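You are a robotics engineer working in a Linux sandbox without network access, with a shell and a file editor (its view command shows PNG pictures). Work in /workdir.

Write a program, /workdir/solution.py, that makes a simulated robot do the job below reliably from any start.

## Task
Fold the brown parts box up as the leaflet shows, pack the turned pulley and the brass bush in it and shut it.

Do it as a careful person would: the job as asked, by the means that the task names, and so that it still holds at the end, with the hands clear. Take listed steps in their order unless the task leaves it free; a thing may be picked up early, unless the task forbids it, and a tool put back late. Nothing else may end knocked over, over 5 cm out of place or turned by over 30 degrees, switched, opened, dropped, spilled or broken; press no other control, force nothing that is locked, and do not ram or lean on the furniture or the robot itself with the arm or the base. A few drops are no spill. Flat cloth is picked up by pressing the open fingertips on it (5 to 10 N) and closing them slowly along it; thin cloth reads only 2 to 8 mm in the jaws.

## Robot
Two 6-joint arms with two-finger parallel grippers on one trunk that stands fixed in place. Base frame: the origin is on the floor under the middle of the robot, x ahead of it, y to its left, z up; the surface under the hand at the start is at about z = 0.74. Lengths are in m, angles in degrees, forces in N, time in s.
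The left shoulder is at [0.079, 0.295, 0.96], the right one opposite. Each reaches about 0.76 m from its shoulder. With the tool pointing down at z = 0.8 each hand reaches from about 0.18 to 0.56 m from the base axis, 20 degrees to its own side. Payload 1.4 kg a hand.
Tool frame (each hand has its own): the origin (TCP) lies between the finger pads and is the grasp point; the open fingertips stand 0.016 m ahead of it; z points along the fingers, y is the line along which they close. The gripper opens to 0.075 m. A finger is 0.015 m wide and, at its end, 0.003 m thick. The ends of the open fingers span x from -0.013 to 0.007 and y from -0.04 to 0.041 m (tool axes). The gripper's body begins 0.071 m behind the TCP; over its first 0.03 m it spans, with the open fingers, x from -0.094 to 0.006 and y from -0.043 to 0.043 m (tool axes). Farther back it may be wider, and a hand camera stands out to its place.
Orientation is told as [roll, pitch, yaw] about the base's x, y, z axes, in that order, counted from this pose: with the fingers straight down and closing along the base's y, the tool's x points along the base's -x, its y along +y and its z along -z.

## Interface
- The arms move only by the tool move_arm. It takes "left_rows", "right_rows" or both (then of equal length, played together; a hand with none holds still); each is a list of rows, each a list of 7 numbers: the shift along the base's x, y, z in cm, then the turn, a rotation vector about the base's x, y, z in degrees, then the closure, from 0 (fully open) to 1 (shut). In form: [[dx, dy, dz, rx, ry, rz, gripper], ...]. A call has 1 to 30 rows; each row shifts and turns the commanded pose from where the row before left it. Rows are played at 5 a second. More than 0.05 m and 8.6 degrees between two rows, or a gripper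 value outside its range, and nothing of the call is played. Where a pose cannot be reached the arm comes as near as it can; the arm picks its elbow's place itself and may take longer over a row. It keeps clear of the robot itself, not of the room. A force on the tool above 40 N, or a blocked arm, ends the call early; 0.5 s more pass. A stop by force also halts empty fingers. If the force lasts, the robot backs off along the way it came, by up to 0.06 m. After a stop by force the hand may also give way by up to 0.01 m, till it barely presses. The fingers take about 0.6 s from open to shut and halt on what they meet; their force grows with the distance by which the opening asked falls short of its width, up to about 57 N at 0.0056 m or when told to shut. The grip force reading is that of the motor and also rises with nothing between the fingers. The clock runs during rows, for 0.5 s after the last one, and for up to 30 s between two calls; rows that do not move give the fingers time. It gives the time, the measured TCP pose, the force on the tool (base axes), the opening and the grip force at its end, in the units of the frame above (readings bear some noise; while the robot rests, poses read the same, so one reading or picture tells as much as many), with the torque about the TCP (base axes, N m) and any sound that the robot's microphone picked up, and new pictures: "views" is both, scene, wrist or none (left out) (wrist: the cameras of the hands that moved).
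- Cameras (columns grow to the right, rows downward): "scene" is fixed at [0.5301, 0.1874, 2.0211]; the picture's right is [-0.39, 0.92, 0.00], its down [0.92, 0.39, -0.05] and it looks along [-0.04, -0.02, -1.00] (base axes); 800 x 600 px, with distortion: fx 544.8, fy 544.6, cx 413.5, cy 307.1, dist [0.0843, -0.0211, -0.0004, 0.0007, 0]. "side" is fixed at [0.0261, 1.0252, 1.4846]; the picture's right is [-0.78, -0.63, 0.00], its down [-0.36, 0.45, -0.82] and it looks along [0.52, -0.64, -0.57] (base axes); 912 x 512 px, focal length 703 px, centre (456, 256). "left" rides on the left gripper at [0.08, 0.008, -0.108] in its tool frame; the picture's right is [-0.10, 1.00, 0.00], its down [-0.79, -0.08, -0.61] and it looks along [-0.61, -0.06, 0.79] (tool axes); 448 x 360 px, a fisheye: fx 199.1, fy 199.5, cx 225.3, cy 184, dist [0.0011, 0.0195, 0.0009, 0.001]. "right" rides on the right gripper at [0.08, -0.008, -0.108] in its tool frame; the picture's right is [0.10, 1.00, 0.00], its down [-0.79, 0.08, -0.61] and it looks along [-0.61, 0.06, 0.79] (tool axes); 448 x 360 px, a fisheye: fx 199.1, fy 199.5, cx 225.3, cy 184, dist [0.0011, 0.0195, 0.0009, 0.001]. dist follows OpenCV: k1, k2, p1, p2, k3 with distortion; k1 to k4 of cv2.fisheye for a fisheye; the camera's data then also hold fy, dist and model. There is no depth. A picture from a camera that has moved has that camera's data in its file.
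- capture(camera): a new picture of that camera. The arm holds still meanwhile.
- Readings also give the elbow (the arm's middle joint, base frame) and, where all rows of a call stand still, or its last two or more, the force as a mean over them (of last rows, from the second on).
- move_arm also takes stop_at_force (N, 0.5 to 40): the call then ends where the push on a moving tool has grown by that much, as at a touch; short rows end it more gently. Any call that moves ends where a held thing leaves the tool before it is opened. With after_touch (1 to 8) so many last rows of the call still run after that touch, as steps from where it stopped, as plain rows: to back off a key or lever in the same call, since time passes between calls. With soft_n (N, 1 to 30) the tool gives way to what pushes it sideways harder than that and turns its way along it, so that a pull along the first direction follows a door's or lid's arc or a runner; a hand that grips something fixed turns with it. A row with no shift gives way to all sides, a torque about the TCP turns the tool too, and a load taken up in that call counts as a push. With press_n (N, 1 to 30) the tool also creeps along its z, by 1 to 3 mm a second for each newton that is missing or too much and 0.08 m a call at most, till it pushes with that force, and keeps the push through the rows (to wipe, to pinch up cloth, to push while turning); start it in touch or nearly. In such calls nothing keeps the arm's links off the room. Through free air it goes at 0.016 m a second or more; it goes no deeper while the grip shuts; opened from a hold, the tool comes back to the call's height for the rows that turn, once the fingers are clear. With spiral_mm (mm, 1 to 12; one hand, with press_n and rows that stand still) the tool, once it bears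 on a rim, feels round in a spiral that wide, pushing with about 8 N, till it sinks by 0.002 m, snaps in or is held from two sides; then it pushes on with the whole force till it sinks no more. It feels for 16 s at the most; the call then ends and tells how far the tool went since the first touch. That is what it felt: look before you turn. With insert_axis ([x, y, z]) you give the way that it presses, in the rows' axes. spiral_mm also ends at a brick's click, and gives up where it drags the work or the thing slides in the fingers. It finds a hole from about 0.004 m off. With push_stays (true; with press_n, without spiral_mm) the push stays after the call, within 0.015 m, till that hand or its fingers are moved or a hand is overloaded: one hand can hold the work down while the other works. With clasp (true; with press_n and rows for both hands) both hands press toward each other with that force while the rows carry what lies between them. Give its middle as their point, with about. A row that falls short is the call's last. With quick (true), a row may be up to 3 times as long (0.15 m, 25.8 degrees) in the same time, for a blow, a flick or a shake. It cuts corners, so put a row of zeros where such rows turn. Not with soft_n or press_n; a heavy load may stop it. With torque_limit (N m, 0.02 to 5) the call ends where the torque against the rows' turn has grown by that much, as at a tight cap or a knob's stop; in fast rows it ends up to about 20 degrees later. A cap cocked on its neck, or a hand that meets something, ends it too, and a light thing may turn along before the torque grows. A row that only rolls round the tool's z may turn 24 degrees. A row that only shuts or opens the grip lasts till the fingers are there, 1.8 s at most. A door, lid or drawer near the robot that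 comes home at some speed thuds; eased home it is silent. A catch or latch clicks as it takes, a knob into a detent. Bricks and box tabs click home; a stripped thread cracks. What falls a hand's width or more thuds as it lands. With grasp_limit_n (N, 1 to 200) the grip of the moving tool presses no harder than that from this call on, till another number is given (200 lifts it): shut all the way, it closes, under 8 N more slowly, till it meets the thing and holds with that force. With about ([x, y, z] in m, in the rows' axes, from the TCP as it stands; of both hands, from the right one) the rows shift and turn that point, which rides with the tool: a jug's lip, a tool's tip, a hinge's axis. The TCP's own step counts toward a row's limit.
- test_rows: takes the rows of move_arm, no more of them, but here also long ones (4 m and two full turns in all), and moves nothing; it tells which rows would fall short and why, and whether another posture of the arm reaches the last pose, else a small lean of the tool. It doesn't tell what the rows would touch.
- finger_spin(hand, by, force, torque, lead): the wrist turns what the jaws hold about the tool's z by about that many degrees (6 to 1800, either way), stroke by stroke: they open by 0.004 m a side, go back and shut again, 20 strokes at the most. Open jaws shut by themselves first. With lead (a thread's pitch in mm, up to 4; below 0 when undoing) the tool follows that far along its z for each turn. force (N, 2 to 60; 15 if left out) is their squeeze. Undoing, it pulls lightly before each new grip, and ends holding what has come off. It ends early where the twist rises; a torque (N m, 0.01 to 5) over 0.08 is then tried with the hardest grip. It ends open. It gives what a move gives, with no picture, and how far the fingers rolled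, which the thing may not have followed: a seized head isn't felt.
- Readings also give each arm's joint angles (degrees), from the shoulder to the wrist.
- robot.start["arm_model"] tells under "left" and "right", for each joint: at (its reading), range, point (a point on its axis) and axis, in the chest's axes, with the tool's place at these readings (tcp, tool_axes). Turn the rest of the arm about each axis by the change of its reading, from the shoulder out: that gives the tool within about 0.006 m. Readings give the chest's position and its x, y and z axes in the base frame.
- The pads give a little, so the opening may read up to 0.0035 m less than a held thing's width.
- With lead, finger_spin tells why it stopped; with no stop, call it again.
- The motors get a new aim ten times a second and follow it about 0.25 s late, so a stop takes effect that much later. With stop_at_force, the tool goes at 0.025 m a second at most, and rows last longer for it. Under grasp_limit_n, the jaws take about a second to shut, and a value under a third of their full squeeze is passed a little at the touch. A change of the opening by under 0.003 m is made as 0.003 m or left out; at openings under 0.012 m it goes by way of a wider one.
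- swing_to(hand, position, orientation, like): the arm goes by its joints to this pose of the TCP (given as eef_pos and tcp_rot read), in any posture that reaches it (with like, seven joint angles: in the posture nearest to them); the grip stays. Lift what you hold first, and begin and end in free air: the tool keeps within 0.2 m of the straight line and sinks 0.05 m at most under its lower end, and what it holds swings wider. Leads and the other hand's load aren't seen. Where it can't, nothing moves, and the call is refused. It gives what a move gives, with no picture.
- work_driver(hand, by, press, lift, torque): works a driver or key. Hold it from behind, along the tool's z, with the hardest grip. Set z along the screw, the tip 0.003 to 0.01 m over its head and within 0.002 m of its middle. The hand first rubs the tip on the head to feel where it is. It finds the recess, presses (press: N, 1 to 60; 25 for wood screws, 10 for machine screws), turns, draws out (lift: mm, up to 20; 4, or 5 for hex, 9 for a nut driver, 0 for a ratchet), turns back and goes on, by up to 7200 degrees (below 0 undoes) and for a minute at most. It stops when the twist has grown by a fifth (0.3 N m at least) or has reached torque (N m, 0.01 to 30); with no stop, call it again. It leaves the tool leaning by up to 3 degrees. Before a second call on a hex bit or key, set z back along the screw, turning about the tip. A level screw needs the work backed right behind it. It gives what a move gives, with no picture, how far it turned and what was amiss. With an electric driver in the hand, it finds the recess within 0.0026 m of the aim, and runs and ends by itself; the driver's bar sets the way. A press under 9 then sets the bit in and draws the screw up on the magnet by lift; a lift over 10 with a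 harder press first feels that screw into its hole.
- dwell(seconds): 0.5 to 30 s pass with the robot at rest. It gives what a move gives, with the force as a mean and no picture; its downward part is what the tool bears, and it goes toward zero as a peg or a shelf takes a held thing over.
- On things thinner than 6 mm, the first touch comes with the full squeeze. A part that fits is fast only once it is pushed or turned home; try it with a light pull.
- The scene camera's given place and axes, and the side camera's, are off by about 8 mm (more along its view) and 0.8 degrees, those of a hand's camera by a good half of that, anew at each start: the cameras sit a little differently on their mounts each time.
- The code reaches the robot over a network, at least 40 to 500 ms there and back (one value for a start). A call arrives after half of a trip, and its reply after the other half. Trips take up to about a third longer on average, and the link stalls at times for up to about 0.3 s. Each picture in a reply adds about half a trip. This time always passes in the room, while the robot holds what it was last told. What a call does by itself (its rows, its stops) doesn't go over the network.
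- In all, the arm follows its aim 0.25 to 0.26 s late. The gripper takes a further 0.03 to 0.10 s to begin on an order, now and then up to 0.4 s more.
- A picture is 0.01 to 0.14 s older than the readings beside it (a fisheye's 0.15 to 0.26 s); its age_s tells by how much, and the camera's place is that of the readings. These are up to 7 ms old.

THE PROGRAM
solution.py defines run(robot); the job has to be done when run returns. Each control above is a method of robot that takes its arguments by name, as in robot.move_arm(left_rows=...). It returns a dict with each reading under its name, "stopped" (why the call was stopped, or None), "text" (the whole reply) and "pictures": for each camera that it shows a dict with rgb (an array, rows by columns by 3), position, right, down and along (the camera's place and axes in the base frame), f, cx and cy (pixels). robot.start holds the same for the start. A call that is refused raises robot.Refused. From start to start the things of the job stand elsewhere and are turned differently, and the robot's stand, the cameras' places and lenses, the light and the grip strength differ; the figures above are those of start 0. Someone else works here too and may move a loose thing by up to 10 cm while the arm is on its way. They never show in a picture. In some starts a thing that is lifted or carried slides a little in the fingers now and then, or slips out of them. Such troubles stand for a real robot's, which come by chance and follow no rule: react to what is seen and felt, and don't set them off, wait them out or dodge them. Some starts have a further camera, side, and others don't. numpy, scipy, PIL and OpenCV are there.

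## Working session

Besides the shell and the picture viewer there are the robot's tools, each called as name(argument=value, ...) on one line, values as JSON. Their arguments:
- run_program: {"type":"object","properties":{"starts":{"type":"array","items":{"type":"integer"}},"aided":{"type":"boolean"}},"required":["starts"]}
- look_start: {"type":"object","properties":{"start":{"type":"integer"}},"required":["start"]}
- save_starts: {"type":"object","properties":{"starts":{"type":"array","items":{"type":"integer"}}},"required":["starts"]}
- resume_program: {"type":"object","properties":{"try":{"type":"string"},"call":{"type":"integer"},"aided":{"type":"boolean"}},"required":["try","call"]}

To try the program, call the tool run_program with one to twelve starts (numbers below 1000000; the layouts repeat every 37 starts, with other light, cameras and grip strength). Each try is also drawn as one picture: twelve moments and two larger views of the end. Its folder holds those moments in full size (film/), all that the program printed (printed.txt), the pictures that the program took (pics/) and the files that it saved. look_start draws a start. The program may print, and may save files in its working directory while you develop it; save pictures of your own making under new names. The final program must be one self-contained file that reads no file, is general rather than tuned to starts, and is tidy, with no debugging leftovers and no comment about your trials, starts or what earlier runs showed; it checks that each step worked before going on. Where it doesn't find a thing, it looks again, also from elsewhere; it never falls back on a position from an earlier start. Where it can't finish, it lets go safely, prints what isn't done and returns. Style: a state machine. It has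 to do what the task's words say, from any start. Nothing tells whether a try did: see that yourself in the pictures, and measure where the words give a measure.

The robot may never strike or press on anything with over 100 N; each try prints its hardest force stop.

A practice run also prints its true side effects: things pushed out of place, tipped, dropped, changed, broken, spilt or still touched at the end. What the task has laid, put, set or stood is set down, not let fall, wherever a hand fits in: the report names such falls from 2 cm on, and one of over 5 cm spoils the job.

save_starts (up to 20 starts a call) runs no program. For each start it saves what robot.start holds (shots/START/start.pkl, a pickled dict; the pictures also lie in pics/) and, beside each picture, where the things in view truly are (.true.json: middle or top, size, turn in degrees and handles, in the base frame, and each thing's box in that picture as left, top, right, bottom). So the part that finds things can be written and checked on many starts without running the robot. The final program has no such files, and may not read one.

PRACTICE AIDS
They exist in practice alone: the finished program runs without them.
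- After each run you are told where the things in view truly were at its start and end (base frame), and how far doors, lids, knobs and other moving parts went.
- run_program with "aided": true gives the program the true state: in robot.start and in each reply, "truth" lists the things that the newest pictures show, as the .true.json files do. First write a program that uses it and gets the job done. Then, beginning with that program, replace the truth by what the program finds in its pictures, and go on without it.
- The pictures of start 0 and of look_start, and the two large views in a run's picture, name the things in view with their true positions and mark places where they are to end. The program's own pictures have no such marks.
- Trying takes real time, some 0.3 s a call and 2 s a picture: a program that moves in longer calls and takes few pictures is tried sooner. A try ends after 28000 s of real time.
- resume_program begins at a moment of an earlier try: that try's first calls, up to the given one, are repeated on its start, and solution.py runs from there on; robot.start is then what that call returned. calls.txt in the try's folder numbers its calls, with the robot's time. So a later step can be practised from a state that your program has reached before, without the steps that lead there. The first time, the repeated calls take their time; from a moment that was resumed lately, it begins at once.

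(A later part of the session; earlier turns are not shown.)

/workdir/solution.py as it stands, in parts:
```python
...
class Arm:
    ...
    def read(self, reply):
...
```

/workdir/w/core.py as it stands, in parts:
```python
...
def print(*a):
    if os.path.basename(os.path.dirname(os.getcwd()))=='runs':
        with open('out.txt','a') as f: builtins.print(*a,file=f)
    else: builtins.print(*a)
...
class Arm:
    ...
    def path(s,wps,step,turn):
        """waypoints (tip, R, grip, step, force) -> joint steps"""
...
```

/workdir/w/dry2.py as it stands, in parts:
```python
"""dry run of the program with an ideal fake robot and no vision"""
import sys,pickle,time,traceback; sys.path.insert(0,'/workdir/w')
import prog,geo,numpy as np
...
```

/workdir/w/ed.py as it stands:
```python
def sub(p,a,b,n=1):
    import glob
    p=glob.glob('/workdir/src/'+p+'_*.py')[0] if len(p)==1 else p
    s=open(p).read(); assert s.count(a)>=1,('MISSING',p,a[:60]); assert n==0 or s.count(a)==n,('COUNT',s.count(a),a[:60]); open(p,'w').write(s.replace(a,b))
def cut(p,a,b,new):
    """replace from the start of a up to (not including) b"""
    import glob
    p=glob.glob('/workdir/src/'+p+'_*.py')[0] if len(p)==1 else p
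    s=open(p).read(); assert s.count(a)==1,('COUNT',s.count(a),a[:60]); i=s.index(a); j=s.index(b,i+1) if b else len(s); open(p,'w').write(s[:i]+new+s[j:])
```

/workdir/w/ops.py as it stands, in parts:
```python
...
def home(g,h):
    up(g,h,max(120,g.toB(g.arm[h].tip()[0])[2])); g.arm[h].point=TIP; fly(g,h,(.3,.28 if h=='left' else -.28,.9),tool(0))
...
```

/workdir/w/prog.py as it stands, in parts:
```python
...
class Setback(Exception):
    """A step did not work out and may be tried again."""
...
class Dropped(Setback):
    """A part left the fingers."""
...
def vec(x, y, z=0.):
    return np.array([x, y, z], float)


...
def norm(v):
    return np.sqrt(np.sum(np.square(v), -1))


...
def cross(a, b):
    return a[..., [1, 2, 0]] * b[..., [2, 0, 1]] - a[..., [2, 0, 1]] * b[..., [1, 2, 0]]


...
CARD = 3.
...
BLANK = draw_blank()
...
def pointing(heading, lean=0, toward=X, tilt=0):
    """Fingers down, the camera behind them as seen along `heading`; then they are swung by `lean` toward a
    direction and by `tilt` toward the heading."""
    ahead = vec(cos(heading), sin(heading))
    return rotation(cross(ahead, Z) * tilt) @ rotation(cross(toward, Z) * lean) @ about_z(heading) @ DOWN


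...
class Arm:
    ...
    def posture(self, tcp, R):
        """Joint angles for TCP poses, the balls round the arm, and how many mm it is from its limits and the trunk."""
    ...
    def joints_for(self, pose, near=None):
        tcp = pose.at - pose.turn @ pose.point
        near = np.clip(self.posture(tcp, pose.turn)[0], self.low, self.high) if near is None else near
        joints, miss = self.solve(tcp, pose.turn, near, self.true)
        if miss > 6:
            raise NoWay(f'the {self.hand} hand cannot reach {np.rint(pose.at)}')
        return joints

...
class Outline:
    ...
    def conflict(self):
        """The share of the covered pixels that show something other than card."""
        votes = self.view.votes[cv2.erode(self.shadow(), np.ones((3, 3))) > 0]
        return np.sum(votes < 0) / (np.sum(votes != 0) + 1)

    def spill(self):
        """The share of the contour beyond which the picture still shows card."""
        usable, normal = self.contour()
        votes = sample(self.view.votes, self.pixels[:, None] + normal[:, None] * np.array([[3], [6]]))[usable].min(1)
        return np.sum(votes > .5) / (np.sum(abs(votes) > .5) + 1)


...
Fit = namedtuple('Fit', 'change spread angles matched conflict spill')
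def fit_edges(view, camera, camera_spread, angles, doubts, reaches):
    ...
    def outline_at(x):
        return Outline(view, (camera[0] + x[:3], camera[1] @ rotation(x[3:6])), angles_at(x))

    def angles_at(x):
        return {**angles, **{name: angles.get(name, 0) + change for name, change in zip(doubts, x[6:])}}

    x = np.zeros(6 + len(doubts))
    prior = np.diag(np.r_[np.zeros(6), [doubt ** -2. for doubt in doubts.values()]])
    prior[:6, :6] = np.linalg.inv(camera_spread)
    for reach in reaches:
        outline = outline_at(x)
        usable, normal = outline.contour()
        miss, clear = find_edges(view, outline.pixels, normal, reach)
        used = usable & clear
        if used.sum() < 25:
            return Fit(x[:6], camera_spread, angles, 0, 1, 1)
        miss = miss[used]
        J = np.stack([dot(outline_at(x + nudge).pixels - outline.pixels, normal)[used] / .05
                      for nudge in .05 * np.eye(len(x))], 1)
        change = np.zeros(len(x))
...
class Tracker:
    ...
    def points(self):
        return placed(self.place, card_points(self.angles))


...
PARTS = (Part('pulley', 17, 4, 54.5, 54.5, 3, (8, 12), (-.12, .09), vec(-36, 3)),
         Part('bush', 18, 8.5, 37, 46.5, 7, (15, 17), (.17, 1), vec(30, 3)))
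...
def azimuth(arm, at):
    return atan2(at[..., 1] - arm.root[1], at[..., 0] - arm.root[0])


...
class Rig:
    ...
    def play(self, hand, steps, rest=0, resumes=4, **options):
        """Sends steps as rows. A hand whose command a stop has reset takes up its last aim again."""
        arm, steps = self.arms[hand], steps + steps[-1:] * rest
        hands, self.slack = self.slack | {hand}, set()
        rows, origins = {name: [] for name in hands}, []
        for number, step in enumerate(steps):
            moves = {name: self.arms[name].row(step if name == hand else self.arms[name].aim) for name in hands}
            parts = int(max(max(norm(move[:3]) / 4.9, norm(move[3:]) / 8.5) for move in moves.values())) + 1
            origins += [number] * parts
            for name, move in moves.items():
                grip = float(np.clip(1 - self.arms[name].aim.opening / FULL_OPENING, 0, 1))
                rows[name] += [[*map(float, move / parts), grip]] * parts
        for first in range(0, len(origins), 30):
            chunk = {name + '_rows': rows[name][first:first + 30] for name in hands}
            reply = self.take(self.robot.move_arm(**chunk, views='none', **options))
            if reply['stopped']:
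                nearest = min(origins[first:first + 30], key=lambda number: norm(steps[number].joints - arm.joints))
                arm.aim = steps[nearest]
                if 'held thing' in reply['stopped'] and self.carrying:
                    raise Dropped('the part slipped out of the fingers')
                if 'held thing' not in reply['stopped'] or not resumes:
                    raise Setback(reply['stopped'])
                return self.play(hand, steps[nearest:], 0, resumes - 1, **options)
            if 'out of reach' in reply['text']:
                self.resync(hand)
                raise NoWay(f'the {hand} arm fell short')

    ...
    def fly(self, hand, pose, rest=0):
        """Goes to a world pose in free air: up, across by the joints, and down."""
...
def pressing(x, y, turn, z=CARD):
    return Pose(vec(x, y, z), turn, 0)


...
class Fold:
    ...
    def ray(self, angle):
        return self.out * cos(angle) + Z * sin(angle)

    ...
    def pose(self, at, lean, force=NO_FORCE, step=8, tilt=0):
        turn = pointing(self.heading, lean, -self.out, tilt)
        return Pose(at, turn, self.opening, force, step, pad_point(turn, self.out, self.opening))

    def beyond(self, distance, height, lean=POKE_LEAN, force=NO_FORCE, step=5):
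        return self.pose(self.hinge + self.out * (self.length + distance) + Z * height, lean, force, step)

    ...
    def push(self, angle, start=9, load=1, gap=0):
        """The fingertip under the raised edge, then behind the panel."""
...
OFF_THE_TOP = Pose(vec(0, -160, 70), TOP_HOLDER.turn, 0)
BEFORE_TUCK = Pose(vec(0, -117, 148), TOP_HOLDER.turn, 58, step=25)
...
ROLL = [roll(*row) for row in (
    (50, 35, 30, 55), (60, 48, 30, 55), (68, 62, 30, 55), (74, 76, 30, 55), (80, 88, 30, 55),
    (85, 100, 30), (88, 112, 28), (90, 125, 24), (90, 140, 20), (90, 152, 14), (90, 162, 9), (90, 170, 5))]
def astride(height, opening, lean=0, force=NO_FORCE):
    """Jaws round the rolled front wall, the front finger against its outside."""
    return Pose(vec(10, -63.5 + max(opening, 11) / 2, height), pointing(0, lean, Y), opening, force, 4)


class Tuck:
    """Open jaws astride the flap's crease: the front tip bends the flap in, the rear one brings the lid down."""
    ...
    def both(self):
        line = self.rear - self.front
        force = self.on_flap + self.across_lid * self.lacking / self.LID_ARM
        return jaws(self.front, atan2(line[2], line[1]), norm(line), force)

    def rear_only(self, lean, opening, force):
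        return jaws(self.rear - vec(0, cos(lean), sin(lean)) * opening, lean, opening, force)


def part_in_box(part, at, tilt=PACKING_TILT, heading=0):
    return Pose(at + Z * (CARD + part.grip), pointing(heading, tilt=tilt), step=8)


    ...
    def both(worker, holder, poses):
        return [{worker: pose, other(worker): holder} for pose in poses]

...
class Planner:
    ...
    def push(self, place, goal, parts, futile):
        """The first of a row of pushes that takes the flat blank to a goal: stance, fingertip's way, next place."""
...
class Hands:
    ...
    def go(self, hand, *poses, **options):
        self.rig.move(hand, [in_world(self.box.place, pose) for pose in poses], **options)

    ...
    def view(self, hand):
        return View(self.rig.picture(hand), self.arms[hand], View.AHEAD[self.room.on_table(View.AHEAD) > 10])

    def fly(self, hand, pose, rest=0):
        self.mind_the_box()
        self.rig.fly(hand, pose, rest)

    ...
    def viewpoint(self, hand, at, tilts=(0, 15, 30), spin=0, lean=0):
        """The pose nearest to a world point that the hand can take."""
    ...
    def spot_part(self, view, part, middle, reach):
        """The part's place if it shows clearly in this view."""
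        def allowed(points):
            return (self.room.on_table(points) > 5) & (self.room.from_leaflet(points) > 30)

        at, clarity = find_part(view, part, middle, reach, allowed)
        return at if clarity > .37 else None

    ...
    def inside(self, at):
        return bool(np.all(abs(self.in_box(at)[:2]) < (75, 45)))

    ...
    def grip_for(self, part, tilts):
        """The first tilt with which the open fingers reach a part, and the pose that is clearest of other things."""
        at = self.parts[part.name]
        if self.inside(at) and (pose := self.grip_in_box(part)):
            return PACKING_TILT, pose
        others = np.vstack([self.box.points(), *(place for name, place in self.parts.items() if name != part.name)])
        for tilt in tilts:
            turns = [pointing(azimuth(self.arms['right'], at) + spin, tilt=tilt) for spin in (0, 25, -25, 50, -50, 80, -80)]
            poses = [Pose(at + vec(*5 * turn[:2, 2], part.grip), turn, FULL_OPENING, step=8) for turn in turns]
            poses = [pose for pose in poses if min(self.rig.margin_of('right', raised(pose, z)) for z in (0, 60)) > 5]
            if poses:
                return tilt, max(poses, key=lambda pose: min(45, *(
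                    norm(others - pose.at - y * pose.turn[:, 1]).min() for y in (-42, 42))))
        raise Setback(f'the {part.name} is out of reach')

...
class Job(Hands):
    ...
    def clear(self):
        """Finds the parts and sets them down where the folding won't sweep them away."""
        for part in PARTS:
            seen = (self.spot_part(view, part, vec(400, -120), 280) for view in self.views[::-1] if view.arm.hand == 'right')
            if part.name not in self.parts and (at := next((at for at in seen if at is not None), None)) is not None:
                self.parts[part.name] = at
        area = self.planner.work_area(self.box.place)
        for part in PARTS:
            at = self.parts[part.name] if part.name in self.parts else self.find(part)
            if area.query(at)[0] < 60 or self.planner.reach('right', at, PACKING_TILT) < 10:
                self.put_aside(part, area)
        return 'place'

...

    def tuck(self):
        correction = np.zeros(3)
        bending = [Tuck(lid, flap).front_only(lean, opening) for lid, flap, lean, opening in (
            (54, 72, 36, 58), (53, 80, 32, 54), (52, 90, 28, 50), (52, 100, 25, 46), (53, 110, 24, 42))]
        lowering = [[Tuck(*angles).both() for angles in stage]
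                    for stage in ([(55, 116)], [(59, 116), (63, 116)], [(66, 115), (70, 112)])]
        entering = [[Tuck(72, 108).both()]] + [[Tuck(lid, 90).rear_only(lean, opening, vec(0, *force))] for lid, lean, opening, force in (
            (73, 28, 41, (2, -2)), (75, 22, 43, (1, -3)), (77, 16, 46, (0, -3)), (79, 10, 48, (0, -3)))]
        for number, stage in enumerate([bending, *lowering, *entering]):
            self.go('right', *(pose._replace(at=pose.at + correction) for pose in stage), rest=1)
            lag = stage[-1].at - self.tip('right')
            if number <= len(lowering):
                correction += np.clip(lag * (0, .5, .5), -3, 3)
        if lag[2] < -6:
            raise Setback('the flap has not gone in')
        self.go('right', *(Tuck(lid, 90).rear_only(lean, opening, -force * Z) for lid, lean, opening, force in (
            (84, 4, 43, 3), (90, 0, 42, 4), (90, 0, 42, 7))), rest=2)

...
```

run_program(starts=[3725,3728])

```text
start 3725: the program ran to its end; ended at 1253 s after 565 calls; force stops 0; side effects: none; picture: runs/111_start3725/film.png
truly, at the start (base frame, m): brown parts box middle [0.471, 0.198, 0.741], turned -85.0 degrees; turned pulley middle [0.283, 0.055, 0.748], turned 76.0 degrees; brown parts box inside top [0.473, 0.199, 0.743], turned -85.0 degrees; brass bush middle [0.397, -0.066, 0.749], turned 19.0 degrees; brown parts box left front ear middle [0.374, 0.311, 0.741], turned to -0.0 degrees (shut 90.0, open 0.0); brown parts box left side middle [0.461, 0.319, 0.741], turned to -0.0 degrees (shut 90.0, open 0.0); brown parts box front wall middle [0.381, 0.191, 0.741], turned to -0.0 degrees (shut 90.0, open 0.0); brown parts box wall top middle [0.349, 0.188, 0.741], turned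 to -0.0 degrees (shut 90.0, open 0.0); brown parts box inner wall middle [0.317, 0.186, 0.741], turned to -0.0 degrees (shut 90.0, open 0.0); brown parts box left back ear middle [0.549, 0.326, 0.741], turned to 0.0 degrees (shut 90.0, open 0.0); brown parts box back wall middle [0.562, 0.206, 0.741], turned to -0.0 degrees (shut 90.0, open 0.0); brown parts box left lid wing middle [0.641, 0.321, 0.741], turned to 0.0 degrees (shut 90.0, open 0.0); brown parts box right front ear middle [0.394, 0.071, 0.741], turned to -0.0 degrees (shut 90.0, open 0.0); brown parts box right side middle [0.481, 0.078, 0.741], turned to -0.0 degrees (shut 90.0, open 0.0); brown parts box lid middle [0.647, 0.213, 0.741], turned to -0.0 degrees (shut 90.0, open 0.0); brown parts box right back ear middle [0.569, 0.085, 0.741], turned to 0.0 degrees (shut 90.0, open 0.0)
truly, at the end (base frame, m): brown parts box middle [0.367, -0.06, 0.741], turned 0.0 degrees; turned pulley middle [0.327, -0.058, 0.751], turned 16.0 degrees; brown parts box inside top [0.367, -0.059, 0.743], turned 0.0 degrees; brass bush middle [0.394, -0.057, 0.752], turned -17.0 degrees; brown parts box left front ear middle [0.305, -0.119, 0.77], turned to 89.6 degrees (shut 90.0, open 0.0); brown parts box wall top middle [0.367, -0.119, 0.8], turned to 80.9 degrees (shut 90.0, open 0.0); brown parts box front wall middle [0.367, -0.122, 0.771], turned to 89.6 degrees (shut 90.0, open 0.0); brown parts box inner wall middle [0.367, -0.115, 0.772], turned to 98.3 degrees (shut 90.0, open 0.0); brown parts box lid flap middle [0.367, -0.111, 0.777], turned to 88.5 degrees (shut 90.0, open 0.0); brown parts box right front ear middle [0.429, -0.119, 0.77], turned to 89.6 degrees (shut 90.0, open 0.0); brown parts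 box left lid wing middle [0.284, -0.056, 0.78], turned to 99.1 degrees (shut 90.0, open 0.0); brown parts box left side middle [0.276, -0.06, 0.771], turned to 90.3 degrees (shut 90.0, open 0.0); brown parts box lid middle [0.367, -0.053, 0.8], turned to 91.3 degrees (shut 90.0, open 0.0); brown parts box left back ear middle [0.306, -0.002, 0.77], turned to 89.5 degrees (shut 90.0, open 0.0); brown parts box back wall middle [0.368, 0.002, 0.771], turned to 87.8 degrees (shut 90.0, open 0.0); brown parts box right lid wing middle [0.45, -0.057, 0.78], turned to 101.5 degrees (shut 90.0, open 0.0)
truly, parts that move: brown parts box left front ear turns from 90 (shut) to 0 (open) degrees: -0 at the start, -28 to 140.6 on the way, 89.6 at the end; brown parts box left side turns from 90 (shut) to 0 (open) degrees: -0 at the start, -0 to 147.1 on the way, 90.3 at the end; brown parts box front wall turns from 90 (shut) to 0 (open) degrees: -0 at the start, -0.1 to 90.5 on the way, 89.6 at the end; brown parts box wall top turns from 90 (shut) to 0 (open) degrees: -0 at the start, -0 to 98.5 on the way, 80.9 at the end; brown parts box inner wall turns from 90 (shut) to 0 (open) degrees: -0 at the start, -0 to 109.9 on the way, 98.3 at the end; brown parts box left back ear turns from 90 (shut) to 0 (open) degrees: 0 at the start, -27.9 to 147.6 on the way, 89.5 at the end; brown parts box back wall turns from 90 (shut) to 0 (open) degrees: -0 at the start, -0.9 to 90.4 on the way, 87.8 at the end; brown parts box left lid wing turns from 90 (shut) to 0 (open) degrees: 0 at the start, 0 to 168.1 on the way, 99.1 at the end
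The box is folded, packed and shut.

start 3728: the program ran to its end; ended at 1387 s after 616 calls; force stops 0; side effects: none; picture: runs/111_start3728/film.png
truly, at the start (base frame, m): brown parts box middle [0.474, 0.203, 0.741], turned 49.0 degrees; turned pulley middle [0.29, -0.09, 0.748], turned -42.0 degrees; brown parts box inside top [0.473, 0.205, 0.743], turned 49.0 degrees; brass bush middle [0.258, 0.099, 0.749], turned 29.0 degrees; brown parts box lid middle [0.342, 0.32, 0.741], turned to -0.0 degrees (shut 90.0, open 0.0); brown parts box right lid wing middle [0.411, 0.403, 0.741], turned to 0.0 degrees (shut 90.0, open 0.0); brown parts box lid flap middle [0.281, 0.373, 0.741], turned to -0.0 degrees (shut 90.0, open 0.0); brown parts box back wall middle [0.406, 0.263, 0.741], turned to -0.0 degrees (shut 90.0, open 0.0); brown parts box right back ear middle [0.488, 0.352, 0.741], turned to 0.0 degrees (shut 90.0, open 0.0); brown parts box left lid wing middle [0.268, 0.241, 0.741], turned to 0.0 degrees (shut 90.0, open 0.0); brown parts box left back ear middle [0.329, 0.171, 0.741], turned to 0.0 degrees (shut 90.0, open 0.0); brown parts box right side middle [0.554, 0.294, 0.741], turned to -0.0 degrees (shut 90.0, open 0.0); brown parts box left side middle [0.394, 0.113, 0.741], turned to -0.0 degrees (shut 90.0, open 0.0); brown parts box front wall middle [0.542, 0.143, 0.741], turned to -0.0 degrees (shut 90.0, open 0.0); brown parts box right front ear middle [0.619, 0.236, 0.741], turned to -0.0 degrees (shut 90.0, open 0.0); brown parts box wall top middle [0.566, 0.122, 0.741], turned to -0.0 degrees (shut 90.0, open 0.0)
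truly, at the end (base frame, m): brown parts box middle [0.357, -0.071, 0.741], turned -1.0 degrees; turned pulley middle [0.319, -0.069, 0.751], turned -84.0 degrees; brown parts box inside top [0.357, -0.069, 0.743], turned -1.0 degrees; brass bush middle [0.38, -0.069, 0.752], turned -36.0 degrees; brown parts box left front ear middle [0.294, -0.129, 0.771], turned to 89.6 degrees (shut 90.0, open 0.0); brown parts box wall top middle [0.356, -0.13, 0.8], turned to 80.3 degrees (shut 90.0, open 0.0); brown parts box front wall middle [0.356, -0.133, 0.771], turned to 89.6 degrees (shut 90.0, open 0.0); brown parts box inner wall middle [0.356, -0.126, 0.772], turned to 98.9 degrees (shut 90.0, open 0.0); brown parts box lid flap middle [0.356, -0.121, 0.775], turned to 87.8 degrees (shut 90.0, open 0.0); brown parts box left side middle [0.265, -0.07, 0.771], turned to 89.4 degrees (shut 90.0, open 0.0); brown parts box right front ear middle [0.418, -0.13, 0.771], turned to 89.6 degrees (shut 90.0, open 0.0); brown parts box left lid wing middle [0.274, -0.066, 0.779], turned to 101.2 degrees (shut 90.0, open 0.0); brown parts box lid middle [0.357, -0.064, 0.8], turned to 92.0 degrees (shut 90.0, open 0.0); brown parts box left back ear middle [0.295, -0.012, 0.771], turned to 89.5 degrees (shut 90.0, open 0.0); brown parts box back wall middle [0.358, -0.008, 0.771], turned to 87.8 degrees (shut 90.0, open 0.0); brown parts box right back ear middle [0.42, -0.014, 0.771], turned to 89.5 degrees (shut 90.0, open 0.0)
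truly, parts that move: brown parts box lid turns from 90 (shut) to 0 (open) degrees: -0 at the start, -0.1 to 92 on the way, 92 at the end; brown parts box right lid wing turns from 90 (shut) to 0 (open) degrees: 0 at the start, 0 to 166.9 on the way, 98.5 at the end; brown parts box lid flap turns from 90 (shut) to 0 (open) degrees: -0 at the start, -0 to 105.4 on the way, 87.8 at the end; brown parts box back wall turns from 90 (shut) to 0 (open) degrees: -0 at the start, -0.6 to 90.4 on the way, 87.8 at the end; brown parts box right back ear turns from 90 (shut) to 0 (open) degrees: 0 at the start, -29.1 to 148.2 on the way, 89.5 at the end; brown parts box left lid wing turns from 90 (shut) to 0 (open) degrees: 0 at the start, 0 to 172 on the way, 101.2 at the end; brown parts box left back ear turns from 90 (shut) to 0 (open) degrees: 0 at the start, -37.6 to 147 on the way, 89.5 at the end; brown parts box right side turns from 90 (shut) to 0 (open) degrees: -0 at the start, -0 to 147.3 on the way, 89.7 at the end
The box is folded, packed and shut.
```

View /workdir/runs/111_start3728/film.png

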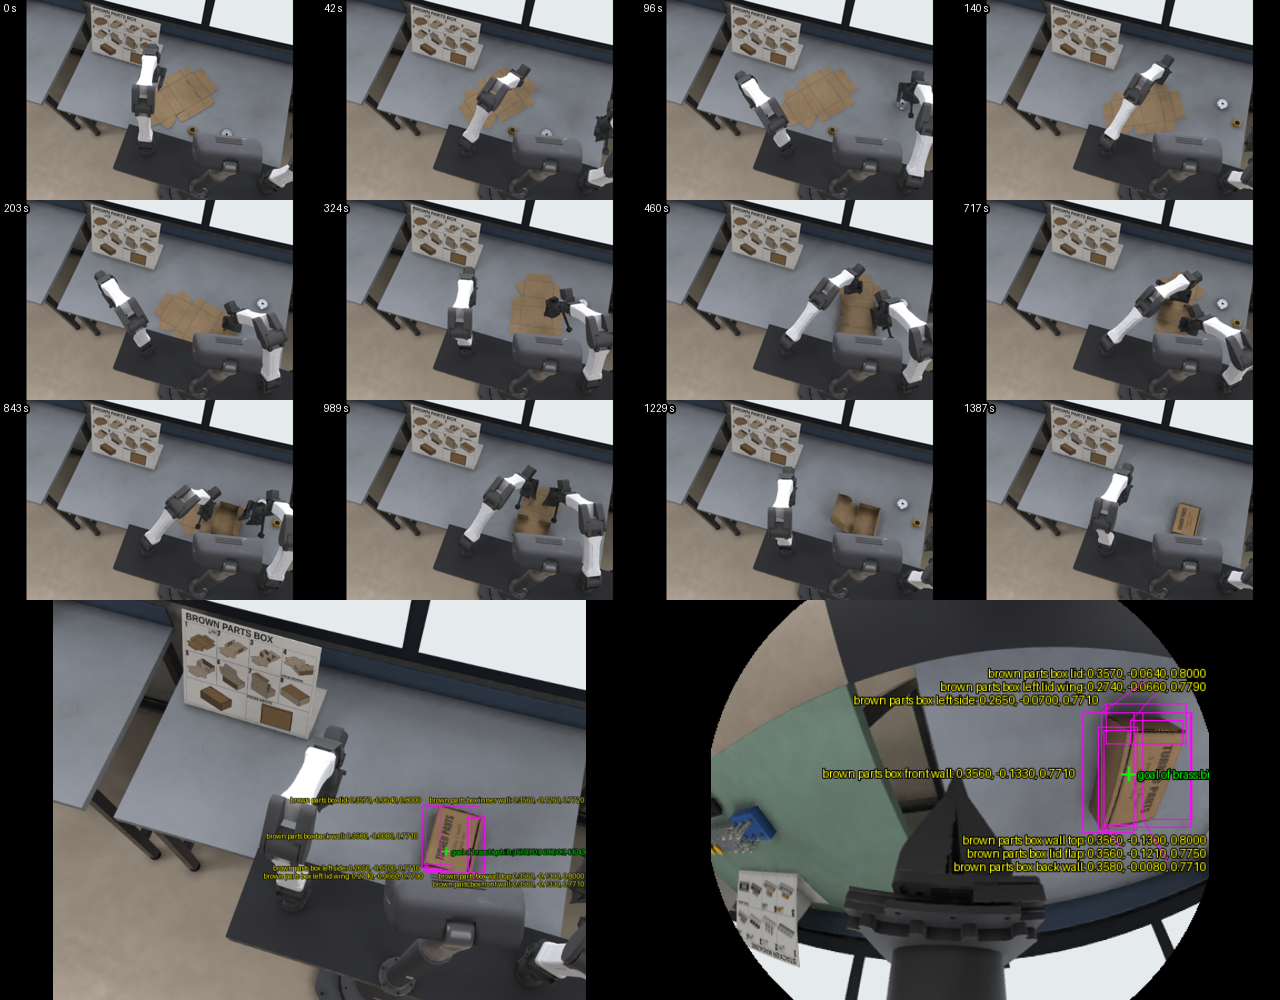

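```bash
cd /workdir; python3 - <<'E'
import ast,re,collections
s=open('solution.py').read(); t=ast.parse(s)
names=collections.Counter(re.findall(r'[A-Za-z_]\w*',s))
print('once:',[n.name for n in ast.walk(t) if isinstance(n,(ast.FunctionDef,ast.ClassDef)) and names[n.name]<2],[n.id for n in ast.walk(t) if isinstance(n,ast.Name) and isinstance(n.ctx,ast.Store) and names[n.id]<2],[n.attr for n in ast.walk(t) if isinstance(n,ast.Attribute) and isinstance(n.ctx,ast.Store) and names[n.attr]<2])
L=s.splitlines(); print([(k+1,len(l)) for k,l in enumerate(L) if len(l)>120])
for f in ast.walk(t):
    if isinstance(f,ast.FunctionDef):
        used={n.id for n in ast.walk(f) if isinstance(n,ast.Name) and isinstance(n.ctx,ast.Load)}
        un=[a.arg for a in f.args.args if a.arg not in used and a.arg!='self']+[n.id for n in ast.walk(f) if isinstance(n,ast.Name) and isinstance(n.ctx,ast.Store) and n.id not in used and n.id!='_']
        if un: print(f.name,un)
E
python3 -m pyflakes solution.py 2>&1 | head; grep -n "Dropped\|'#\| # " solution.py | cut -c1-160
```

```text
once: [] ['BLANK_DEPTH'] []
[(347, 124), (396, 121), (633, 123), (734, 124), (961, 122), (1080, 124), (1091, 123), (1188, 123), (1192, 121), (1422, 121), (1564, 125), (1577, 121), (1651, 124), (1712, 123), (1804, 125), (1876, 130), (2069, 138)]
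python3.13: No module named pyflakes
29:class Dropped(Setback):
256:    # Joint offsets 6, sag 3, backlash 6, camera turn 3 and shift 3, mount tilt 2 and shift 3, link lengths 2.
879:                    raise Dropped('the part slipped out of the fingers')
1472:    # -------- moving the box
1524:    # -------- folding
1608:    # -------- the parts
1686:            raise Dropped(f'the {part.name} has slipped out of the fingers')
1761:    # -------- getting ready
1821:    # -------- the leaflet's steps
2033:        if self.tries['shut'] > 1:  # a lid that has been creased before gives way, unless it is pushed near its hinge
```

```bash
cd /workdir; grep -rn BLANK_DEPTH src w/*.py | grep -v prog.py | cut -c1-120; for n in 347 396 633 734 961 1080 1091 1188 1192 1422 1564 1577 1651 1712 1804 1876 2069; do sed -n "${n}p" solution.py; done
```

```text
src/a_base.py:172:BLANK_DEPTH = ndimage.distance_transform_edt(ndimage.binary_closing(BLANK >= 0, iterations=2))
               *(knuckle - back * forearm + up * cross(forearm, sideways) for back, up in ((51, 19), (105, 29), (229, 42)))]
            count = np.ceil(max(norm(pose.at - at) / pose.step, norm(turn) / 7.5, norm(pose.force - force) / 4, 1) - .01)
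    return Fit(x[:6], np.linalg.inv(information), angles_at(x), np.sum(abs(left) < 1), outline.conflict(), outline.spill())
    return [dict(zip(ranges, angles)) for angles in product(*(range(low, high + 1, step) for low, high in ranges.values()))]
            return [arm.joints_for(pose, near)] if arm.posture(pose.at - pose.turn @ pose.point, pose.turn)[2] > 0 else []
        at = self.hinge + Z * CARD / 2 + along * self.length - across * clear - depth * self.ray(max(angle, 90 - self.lean))
WINGS = {SIDE_NAME[sx]: Fold(SIDE_NAME[sx] + ' wing', 49.8, 90, pressing(-25 * sx, 180, pointing(90, 28, sx * X, 15)), 162,
             + both('right', ROLL_HOLDER, [ROLL[0], ROLL[7], astride(9, 0)]) + [{'left': shifted(ROLL_HOLDER, -35, 0, 0)}])
           + [{'right': pose} for pose in (OFF_THE_TOP, BEFORE_TUCK, *(part_in_box(part, part.slot) for part in PARTS))])
            self.fly(hand, self.viewpoint(hand, np.maximum(target, (0, -np.inf, self.box.points()[:, 2].max() + 50))), 3)
        self.go(hand, *(pose._replace(at=pose.at + error) for pose in entry + [fold.push(angle, start) for angle in angles]),
        """Pinches an ear and turns it past its place, with a new grip if the wrist's range ends; looks at the result."""
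            turns = [pointing(azimuth(self.arms['right'], at) + spin, tilt=tilt) for spin in (0, 25, -25, 50, -50, 80, -80)]
    CALIBRATION = ((0, 0, 130, 0, 0, 0), (-40, 40, 90, -15, 50, 15), (-40, -40, 70, 20, 70, -15), (30, 0, 60, 25, -20, 25),
            seen = (self.spot_part(view, part, vec(400, -120), 280) for view in self.views[::-1] if view.arm.hand == 'right')
            self.go('right', fold.push(70, 14, 0), fold.push(55, 14, 0), fold.push(45, 14, 0, 15), fold.beyond(30, 45, fold.lean))
        entering = [[Tuck(72, 108).both()]] + [[Tuck(lid, 90).rear_only(lean, opening, vec(0, *force))] for lid, lean, opening, force in (
```

```bash
cd /workdir; cat > /tmp/e.py <<'E'
import sys; sys.path.insert(0,'/workdir/w')
from ed import *
sub('a',"BLANK_DEPTH = ndimage.distance_transform_edt(ndimage.binary_closing(BLANK >= 0, iterations=2))\n","")
sub('b',"""cross(forearm, sideways) for back, up in ((51, 19), (105, 29), (229, 42)))]""","""cross(forearm, sideways)
                 for back, up in ((51, 19), (105, 29), (229, 42)))]""")
sub('b',"""            count = np.ceil(max(norm(pose.at - at) / pose.step, norm(turn) / 7.5, norm(pose.force - force) / 4, 1) - .01)
""","""            needed = norm(pose.at - at) / pose.step, norm(turn) / 7.5, norm(pose.force - force) / 4
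            count = np.ceil(max(*needed, 1) - .01)
""")
sub('c',"""    outline = outline_at(x)
    return Fit(x[:6], np.linalg.inv(information), angles_at(x), np.sum(abs(left) < 1), outline.conflict(), outline.spill())""","""    outline, matched = outline_at(x), np.sum(abs(left) < 1)
    return Fit(x[:6], np.linalg.inv(information), angles_at(x), matched, outline.conflict(), outline.spill())""")
sub('d',"""    return [dict(zip(ranges, angles)) for angles in product(*(range(low, high + 1, step) for low, high in ranges.values()))]""","""    choices = [range(low, high + 1, step) for low, high in ranges.values()]
    return [dict(zip(ranges, angles)) for angles in product(*choices)]""")
sub('e',"""            return [arm.joints_for(pose, near)] if arm.posture(pose.at - pose.turn @ pose.point, pose.turn)[2] > 0 else []""","""            margin = arm.posture(pose.at - pose.turn @ pose.point, pose.turn)[2]
            return [arm.joints_for(pose, near)] if margin > 0 else []""")
sub('f',"""        at = self.hinge + Z * CARD / 2 + along * self.length - across * clear - depth * self.ray(max(angle, 90 - self.lean))""","""        edge = self.hinge + Z * CARD / 2 + along * self.length
        at = edge - across * clear - depth * self.ray(max(angle, 90 - self.lean))""")
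sub('f',"""pressing(-25 * sx, 180, pointing(90, 28, sx * X, 15)), 162,
                             lean=28""","""pressing(-25 * sx, 180, pointing(90, 28, sx * X, 15)),
                             162, lean=28""")
sub('g',"""[ROLL[0], ROLL[7], astride(9, 0)]) + [{'left'""","""[ROLL[0], ROLL[7], astride(9, 0)])
             + [{'left'""")
sub('g',"""           + [{'right': pose} for pose in (OFF_THE_TOP, BEFORE_TUCK, *(part_in_box(part, part.slot) for part in PARTS))])""","""           + [{'right': pose} for pose in (OFF_THE_TOP, BEFORE_TUCK)]
           + [{'right': part_in_box(part, part.slot)} for part in PARTS])""")
sub('h',"""            self.fly(hand, self.viewpoint(hand, np.maximum(target, (0, -np.inf, self.box.points()[:, 2].max() + 50))), 3)""","""            target = np.maximum(target, (0, -np.inf, self.box.points()[:, 2].max() + 50))
            self.fly(hand, self.viewpoint(hand, target), 3)""")
sub('h',"""        self.go(hand, *(pose._replace(at=pose.at + error) for pose in entry + [fold.push(angle, start) for angle in angles]),
                rest=1)""","""        poses = entry + [fold.push(angle, start) for angle in angles]
        self.go(hand, *(pose._replace(at=pose.at + error) for pose in poses), rest=1)""")
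sub('h',"Pinches an ear and turns it past its place, with a new grip if the wrist's range ends; looks at the result.","Turns an ear past its place, with a new pinch where the wrist's range ends, and looks at the result.")
sub('h',"""            turns = [pointing(azimuth(self.arms['right'], at) + spin, tilt=tilt) for spin in (0, 25, -25, 50, -50, 80, -80)]""","""            turns = [pointing(heading + spin, tilt=tilt) for spin in (0, 25, -25, 50, -50, 80, -80)]""")
sub('h',"""        at = self.parts[part.name]
        if self.inside(at) and (pose""","""        at = self.parts[part.name]
        heading = azimuth(self.arms['right'], at)
        if self.inside(at) and (pose""")
sub('j',"""    CALIBRATION = ((0, 0, 130, 0, 0, 0), (-40, 40, 90, -15, 50, 15), (-40, -40, 70, 20, 70, -15), (30, 0, 60, 25, -20, 25),
                   (0, 50, 60, -10, -70, -25), (-60, -40, 60, 15, -50, 0), (0, 0, 60, 30, 0, -25))""","""    # Postures over the blank: x, y, z, tilt, spin and lean.
    CALIBRATION = ((0, 0, 130, 0, 0, 0), (-40, 40, 90, -15, 50, 15), (-40, -40, 70, 20, 70, -15),
                   (30, 0, 60, 25, -20, 25), (0, 50, 60, -10, -70, -25), (-60, -40, 60, 15, -50, 0),
                   (0, 0, 60, 30, 0, -25))""")
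sub('j',"""        for part in PARTS:
            seen = (self.spot_part(view, part, vec(400, -120), 280) for view in self.views[::-1] if view.arm.hand == 'right')
""","""        views = [view for view in self.views[::-1] if view.arm.hand == 'right']
        for part in PARTS:
            seen = (self.spot_part(view, part, vec(400, -120), 280) for view in views)
""")
sub('j',"""fold.push(45, 14, 0, 15), fold.beyond(30, 45, fold.lean))""","""fold.push(45, 14, 0, 15),
                    fold.beyond(30, 45, fold.lean))""")
sub('j',"""        entering = [[Tuck(72, 108).both()]] + [[Tuck(lid, 90).rear_only(lean, opening, vec(0, *force))] for lid, lean, opening, force in (
            (73, 28, 41, (2, -2)), (75, 22, 43, (1, -3)), (77, 16, 46, (0, -3)), (79, 10, 48, (0, -3)))]
""","""        entering = [[Tuck(72, 108).both()]]
        entering += [[Tuck(lid, 90).rear_only(lean, opening, vec(0, *force))] for lid, lean, opening, force in (
            (73, 28, 41, (2, -2)), (75, 22, 43, (1, -3)), (77, 16, 46, (0, -3)), (79, 10, 48, (0, -3)))]
""")
sub('j',"""    def tuck(self):
""","""    def tuck(self):
        \"\"\"Bends the flap under, lowers the lid till the flap is behind the front wall, and pushes it home.\"\"\"
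""")
sub('a','''class Dropped(Setback):
    """A part left the fingers."""


''','')
sub('e',"raise Dropped(","raise Setback(")
sub('h',"raise Dropped(","raise Setback(")
E
python3 /tmp/e.py; ./build; awk 'length>120{print FILENAME": "FNR}' src/*.py; grep -n Dropped w/*.py | grep -v prog.py | head -3; timeout 300 python3 w/dry2.py 5; cat w/cfg.py | head -3
```

```text
5 LOW l body turn_ear:1598 ears:1844 -4; l body turn_ear:1601 ears:1844 -4;
TRACE='push_blank carry_box poke fold_over turn_ear pick set_down back_off raise_back_wall tuck seat_tabs'.split()
PEEK='poke turn_ear fold_over raise_back_wall set_down seat_tabs tuck'.split()
GO=('shut',); PEEKGO=('shut',)
```

run_program(starts=[3700,3703,3706,3709,3712,3715,3718,3721,3726,3729,3732,3735], aided=true)

```text
start 3700: the program ran to its end; ended at 1340 s after 597 calls; force stops 0; side effects: none; picture: runs/112_start3700/film.png
truly, at the start (base frame, m): brown parts box middle [0.43, 0.181, 0.741], turned -91.0 degrees; turned pulley middle [0.38, -0.016, 0.748], turned 135.0 degrees; brown parts box inside top [0.432, 0.181, 0.743], turned -91.0 degrees; brass bush middle [0.573, -0.073, 0.749], turned -154.0 degrees; brown parts box left front ear middle [0.344, 0.302, 0.741], turned to -0.0 degrees (shut 90.0, open 0.0); brown parts box wall top middle [0.307, 0.182, 0.741], turned to -0.0 degrees (shut 90.0, open 0.0); brown parts box inner wall middle [0.275, 0.183, 0.741], turned to -0.0 degrees (shut 90.0, open 0.0); brown parts box front wall middle [0.34, 0.182, 0.741], turned to -0.0 degrees (shut 90.0, open 0.0); brown parts box left side middle [0.432, 0.301, 0.741], turned to -0.0 degrees (shut 90.0, open 0.0); brown parts box right front ear middle [0.341, 0.061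, 0.741], turned to -0.0 degrees (shut 90.0, open 0.0); brown parts box left back ear middle [0.52, 0.3, 0.741], turned to 0.0 degrees (shut 90.0, open 0.0); brown parts box back wall middle [0.521, 0.179, 0.741], turned to -0.0 degrees (shut 90.0, open 0.0); brown parts box right side middle [0.429, 0.06, 0.741], turned to -0.0 degrees (shut 90.0, open 0.0); brown parts box right back ear middle [0.516, 0.059, 0.741], turned to 0.0 degrees (shut 90.0, open 0.0); brown parts box left lid wing middle [0.611, 0.286, 0.741], turned to 0.0 degrees (shut 90.0, open 0.0); brown parts box lid middle [0.607, 0.178, 0.741], turned to -0.0 degrees (shut 90.0, open 0.0)
truly, at the end (base frame, m): brown parts box middle [0.35, -0.063, 0.741], turned -2.0 degrees; turned pulley middle [0.311, -0.058, 0.751], turned 42.0 degrees; brown parts box inside top [0.35, -0.061, 0.743], turned -2.0 degrees; brass bush middle [0.378, -0.063, 0.752], turned -180.0 degrees; brown parts box left front ear middle [0.286, -0.119, 0.771], turned to 89.6 degrees (shut 90.0, open 0.0); brown parts box wall top middle [0.348, -0.122, 0.8], turned to 81.6 degrees (shut 90.0, open 0.0); brown parts box front wall middle [0.348, -0.125, 0.771], turned to 89.6 degrees (shut 90.0, open 0.0); brown parts box inner wall middle [0.348, -0.118, 0.772], turned to 97.6 degrees (shut 90.0, open 0.0); brown parts box lid flap middle [0.348, -0.113, 0.777], turned to 88.5 degrees (shut 90.0, open 0.0); brown parts box right front ear middle [0.41, -0.124, 0.771], turned to 89.6 degrees (shut 90.0, open 0.0); brown parts box left lid wing middle [0.267, -0.056, 0.78], turned to 101.5 degrees (shut 90.0, open 0.0); brown parts box left side middle [0.258, -0.06, 0.771], turned to 89.2 degrees (shut 90.0, open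 0.0); brown parts box left back ear middle [0.289, -0.003, 0.771], turned to 89.5 degrees (shut 90.0, open 0.0); brown parts box lid middle [0.35, -0.056, 0.8], turned to 91.2 degrees (shut 90.0, open 0.0); brown parts box back wall middle [0.352, 0.0, 0.771], turned to 87.8 degrees (shut 90.0, open 0.0); brown parts box right back ear middle [0.414, -0.007, 0.771], turned to 89.5 degrees (shut 90.0, open 0.0)
truly, parts that move: brown parts box left front ear turns from 90 (shut) to 0 (open) degrees: -0 at the start, -31.1 to 139.7 on the way, 89.6 at the end; brown parts box wall top turns from 90 (shut) to 0 (open) degrees: -0 at the start, -0 to 97.2 on the way, 81.6 at the end; brown parts box inner wall turns from 90 (shut) to 0 (open) degrees: -0 at the start, -0 to 101.1 on the way, 97.6 at the end; brown parts box front wall turns from 90 (shut) to 0 (open) degrees: -0 at the start, -0.3 to 90.7 on the way, 89.6 at the end; brown parts box left side turns from 90 (shut) to 0 (open) degrees: -0 at the start, -0 to 147.8 on the way, 89.2 at the end; brown parts box right front ear turns from 90 (shut) to 0 (open) degrees: -0 at the start, -33.9 to 139.8 on the way, 89.6 at the end; brown parts box left back ear turns from 90 (shut) to 0 (open) degrees: 0 at the start, -31.1 to 148.4 on the way, 89.5 at the end; brown parts box back wall turns from 90 (shut) to 0 (open) degrees: -0 at the start, -2.4 to 90.4 on the way, 87.8 at the end
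The box is folded, packed and shut.

start 3703: the program ran to its end; ended at 1498 s after 608 calls; force stops 0; side effects: none; picture: runs/112_start3703/film.png
truly, at the start (base frame, m): brown parts box middle [0.392, 0.066, 0.741], turned -69.0 degrees; turned pulley middle [0.317, -0.143, 0.748], turned -82.0 degrees; brown parts box inside top [0.394, 0.067, 0.743], turned -69.0 degrees; brass bush middle [0.52, -0.128, 0.749], turned -174.0 degrees; brown parts box right front ear middle [0.354, -0.078, 0.741], turned to -0.0 degrees (shut 90.0, open 0.0); brown parts box left front ear middle [0.267, 0.146, 0.741], turned to -0.0 degrees (shut 90.0, open 0.0); brown parts box front wall middle [0.308, 0.033, 0.741], turned to -0.0 degrees (shut 90.0, open 0.0); brown parts box left side middle [0.348, 0.178, 0.741], turned to -0.0 degrees (shut 90.0, open 0.0); brown parts box wall top middle [0.277, 0.021, 0.741], turned to -0.0 degrees (shut 90.0, open 0.0); brown parts box inner wall middle [0.248, 0.01, 0.741], turned to -0.0 degrees (shut 90.0, open 0.0); brown parts box right side middle [0.436, -0.046, 0.741], turned to -0.0 degrees (shut 90.0, open 0.0); brown parts box left back ear middle [0.43, 0.21, 0.741], turned to 0.0 degrees (shut 90.0, open 0.0); brown parts box back wall middle [0.477, 0.099, 0.741], turned to -0.0 degrees (shut 90.0, open 0.0); brown parts box right back ear middle [0.518, -0.014, 0.741], turned to 0.0 degrees (shut 90.0, open 0.0); brown parts box left lid wing middle [0.52, 0.232, 0.741], turned to 0.0 degrees (shut 90.0, open 0.0); brown parts box lid middle [0.556, 0.13, 0.741], turned to -0.0 degrees (shut 90.0, open 0.0)
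truly, at the end (base frame, m): brown parts box middle [0.358, -0.067, 0.741], turned 0.0 degrees; turned pulley middle [0.317, -0.066, 0.751], turned -135.0 degrees; brown parts box inside top [0.358, -0.066, 0.743], turned 0.0 degrees; brass bush middle [0.384, -0.067, 0.752], turned -166.0 degrees; brown parts box left front ear middle [0.296, -0.125, 0.771], turned to 89.6 degrees (shut 90.0, open 0.0); brown parts box wall top middle [0.358, -0.126, 0.8], turned to 80.8 degrees (shut 90.0, open 0.0); brown parts box front wall middle [0.358, -0.129, 0.771], turned to 89.6 degrees (shut 90.0, open 0.0); brown parts box inner wall middle [0.358, -0.122, 0.772], turned to 98.4 degrees (shut 90.0, open 0.0); brown parts box lid flap middle [0.358, -0.118, 0.776], turned to 88.2 degrees (shut 90.0, open 0.0); brown parts box left side middle [0.267, -0.067, 0.771], turned to 89.3 degrees (shut 90.0, open 0.0); brown parts box right front ear middle [0.42, -0.126, 0.771], turned to 89.6 degrees (shut 90.0, open 0.0); brown parts box left lid wing middle [0.275, -0.063, 0.78], turned to 100.6 degrees (shut 90.0, open 0.0); brown parts box lid middle [0.358, -0.06, 0.8], turned to 91.6 degrees (shut 90.0, open 0.0); brown parts box left back ear middle [0.296, -0.008, 0.771], turned to 89.5 degrees (shut 90.0, open 0.0); brown parts box back wall middle [0.359, -0.005, 0.771], turned to 87.8 degrees (shut 90.0, open 0.0); brown parts box right back ear middle [0.421, -0.009, 0.771], turned to 89.5 degrees (shut 90.0, open 0.0)
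truly, parts that move: brown parts box right front ear turns from 90 (shut) to 0 (open) degrees: -0 at the start, -28 to 139.5 on the way, 89.6 at the end; brown parts box left front ear turns from 90 (shut) to 0 (open) degrees: -0 at the start, -28.1 to 139.4 on the way, 89.6 at the end; brown parts box front wall turns from 90 (shut) to 0 (open) degrees: -0 at the start, -0.1 to 91.2 on the way, 89.6 at the end; brown parts box left side turns from 90 (shut) to 0 (open) degrees: -0 at the start, -0 to 147.1 on the way, 89.3 at the end; brown parts box wall top turns from 90 (shut) to 0 (open) degrees: -0 at the start, -0 to 98 on the way, 80.8 at the end; brown parts box inner wall turns from 90 (shut) to 0 (open) degrees: -0 at the start, -0 to 110 on the way, 98.4 at the end; brown parts box right side turns from 90 (shut) to 0 (open) degrees: -0 at the start, -0 to 147.1 on the way, 89.4 at the end; brown parts box left back ear turns from 90 (shut) to 0 (open) degrees: 0 at the start, -28 to 147.2 on the way, 89.5 at the end
The box is folded, packed and shut.

start 3706: the program ran to its end; ended at 1503 s after 612 calls; force stops 0; side effects: none; picture: runs/112_start3706/film.png
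truly, at the start (base frame, m): brown parts box middle [0.427, 0.02, 0.741], turned -116.0 degrees; turned pulley middle [0.374, -0.161, 0.748], turned -159.0 degrees; brown parts box inside top [0.428, 0.019, 0.743], turned -116.0 degrees; brass bush middle [0.284, -0.16, 0.749], turned -81.0 degrees; brown parts box wall top middle [0.316, 0.074, 0.741], turned to -0.0 degrees (shut 90.0, open 0.0); brown parts box inner wall middle [0.287, 0.089, 0.741], turned to -0.0 degrees (shut 90.0, open 0.0); brown parts box front wall middle [0.345, 0.06, 0.741], turned to -0.0 degrees (shut 90.0, open 0.0); brown parts box left front ear middle [0.401, 0.167, 0.741], turned to -0.0 degrees (shut 90.0, open 0.0); brown parts box right side middle [0.374, -0.088, 0.741], turned to -0.0 degrees (shut 90.0, open 0.0); brown parts box right front ear middle [0.295, -0.049, 0.741], turned to -0.0 degrees (shut 90.0, open 0.0); brown parts box left side middle [0.48, 0.129, 0.741], turned to -0.0 degrees (shut 90.0, open 0.0); brown parts box right back ear middle [0.452, -0.127, 0.741], turned to 0.0 degrees (shut 90.0, open 0.0); brown parts box back wall middle [0.508, -0.02, 0.741], turned to -0.0 degrees (shut 90.0, open 0.0); brown parts box right lid wing middle [0.54, -0.155, 0.741], turned to 0.0 degrees (shut 90.0, open 0.0); brown parts box left back ear middle [0.558, 0.09, 0.741], turned to 0.0 degrees (shut 90.0, open 0.0); brown parts box lid middle [0.585, -0.057, 0.741], turned to -0.0 degrees (shut 90.0, open 0.0)
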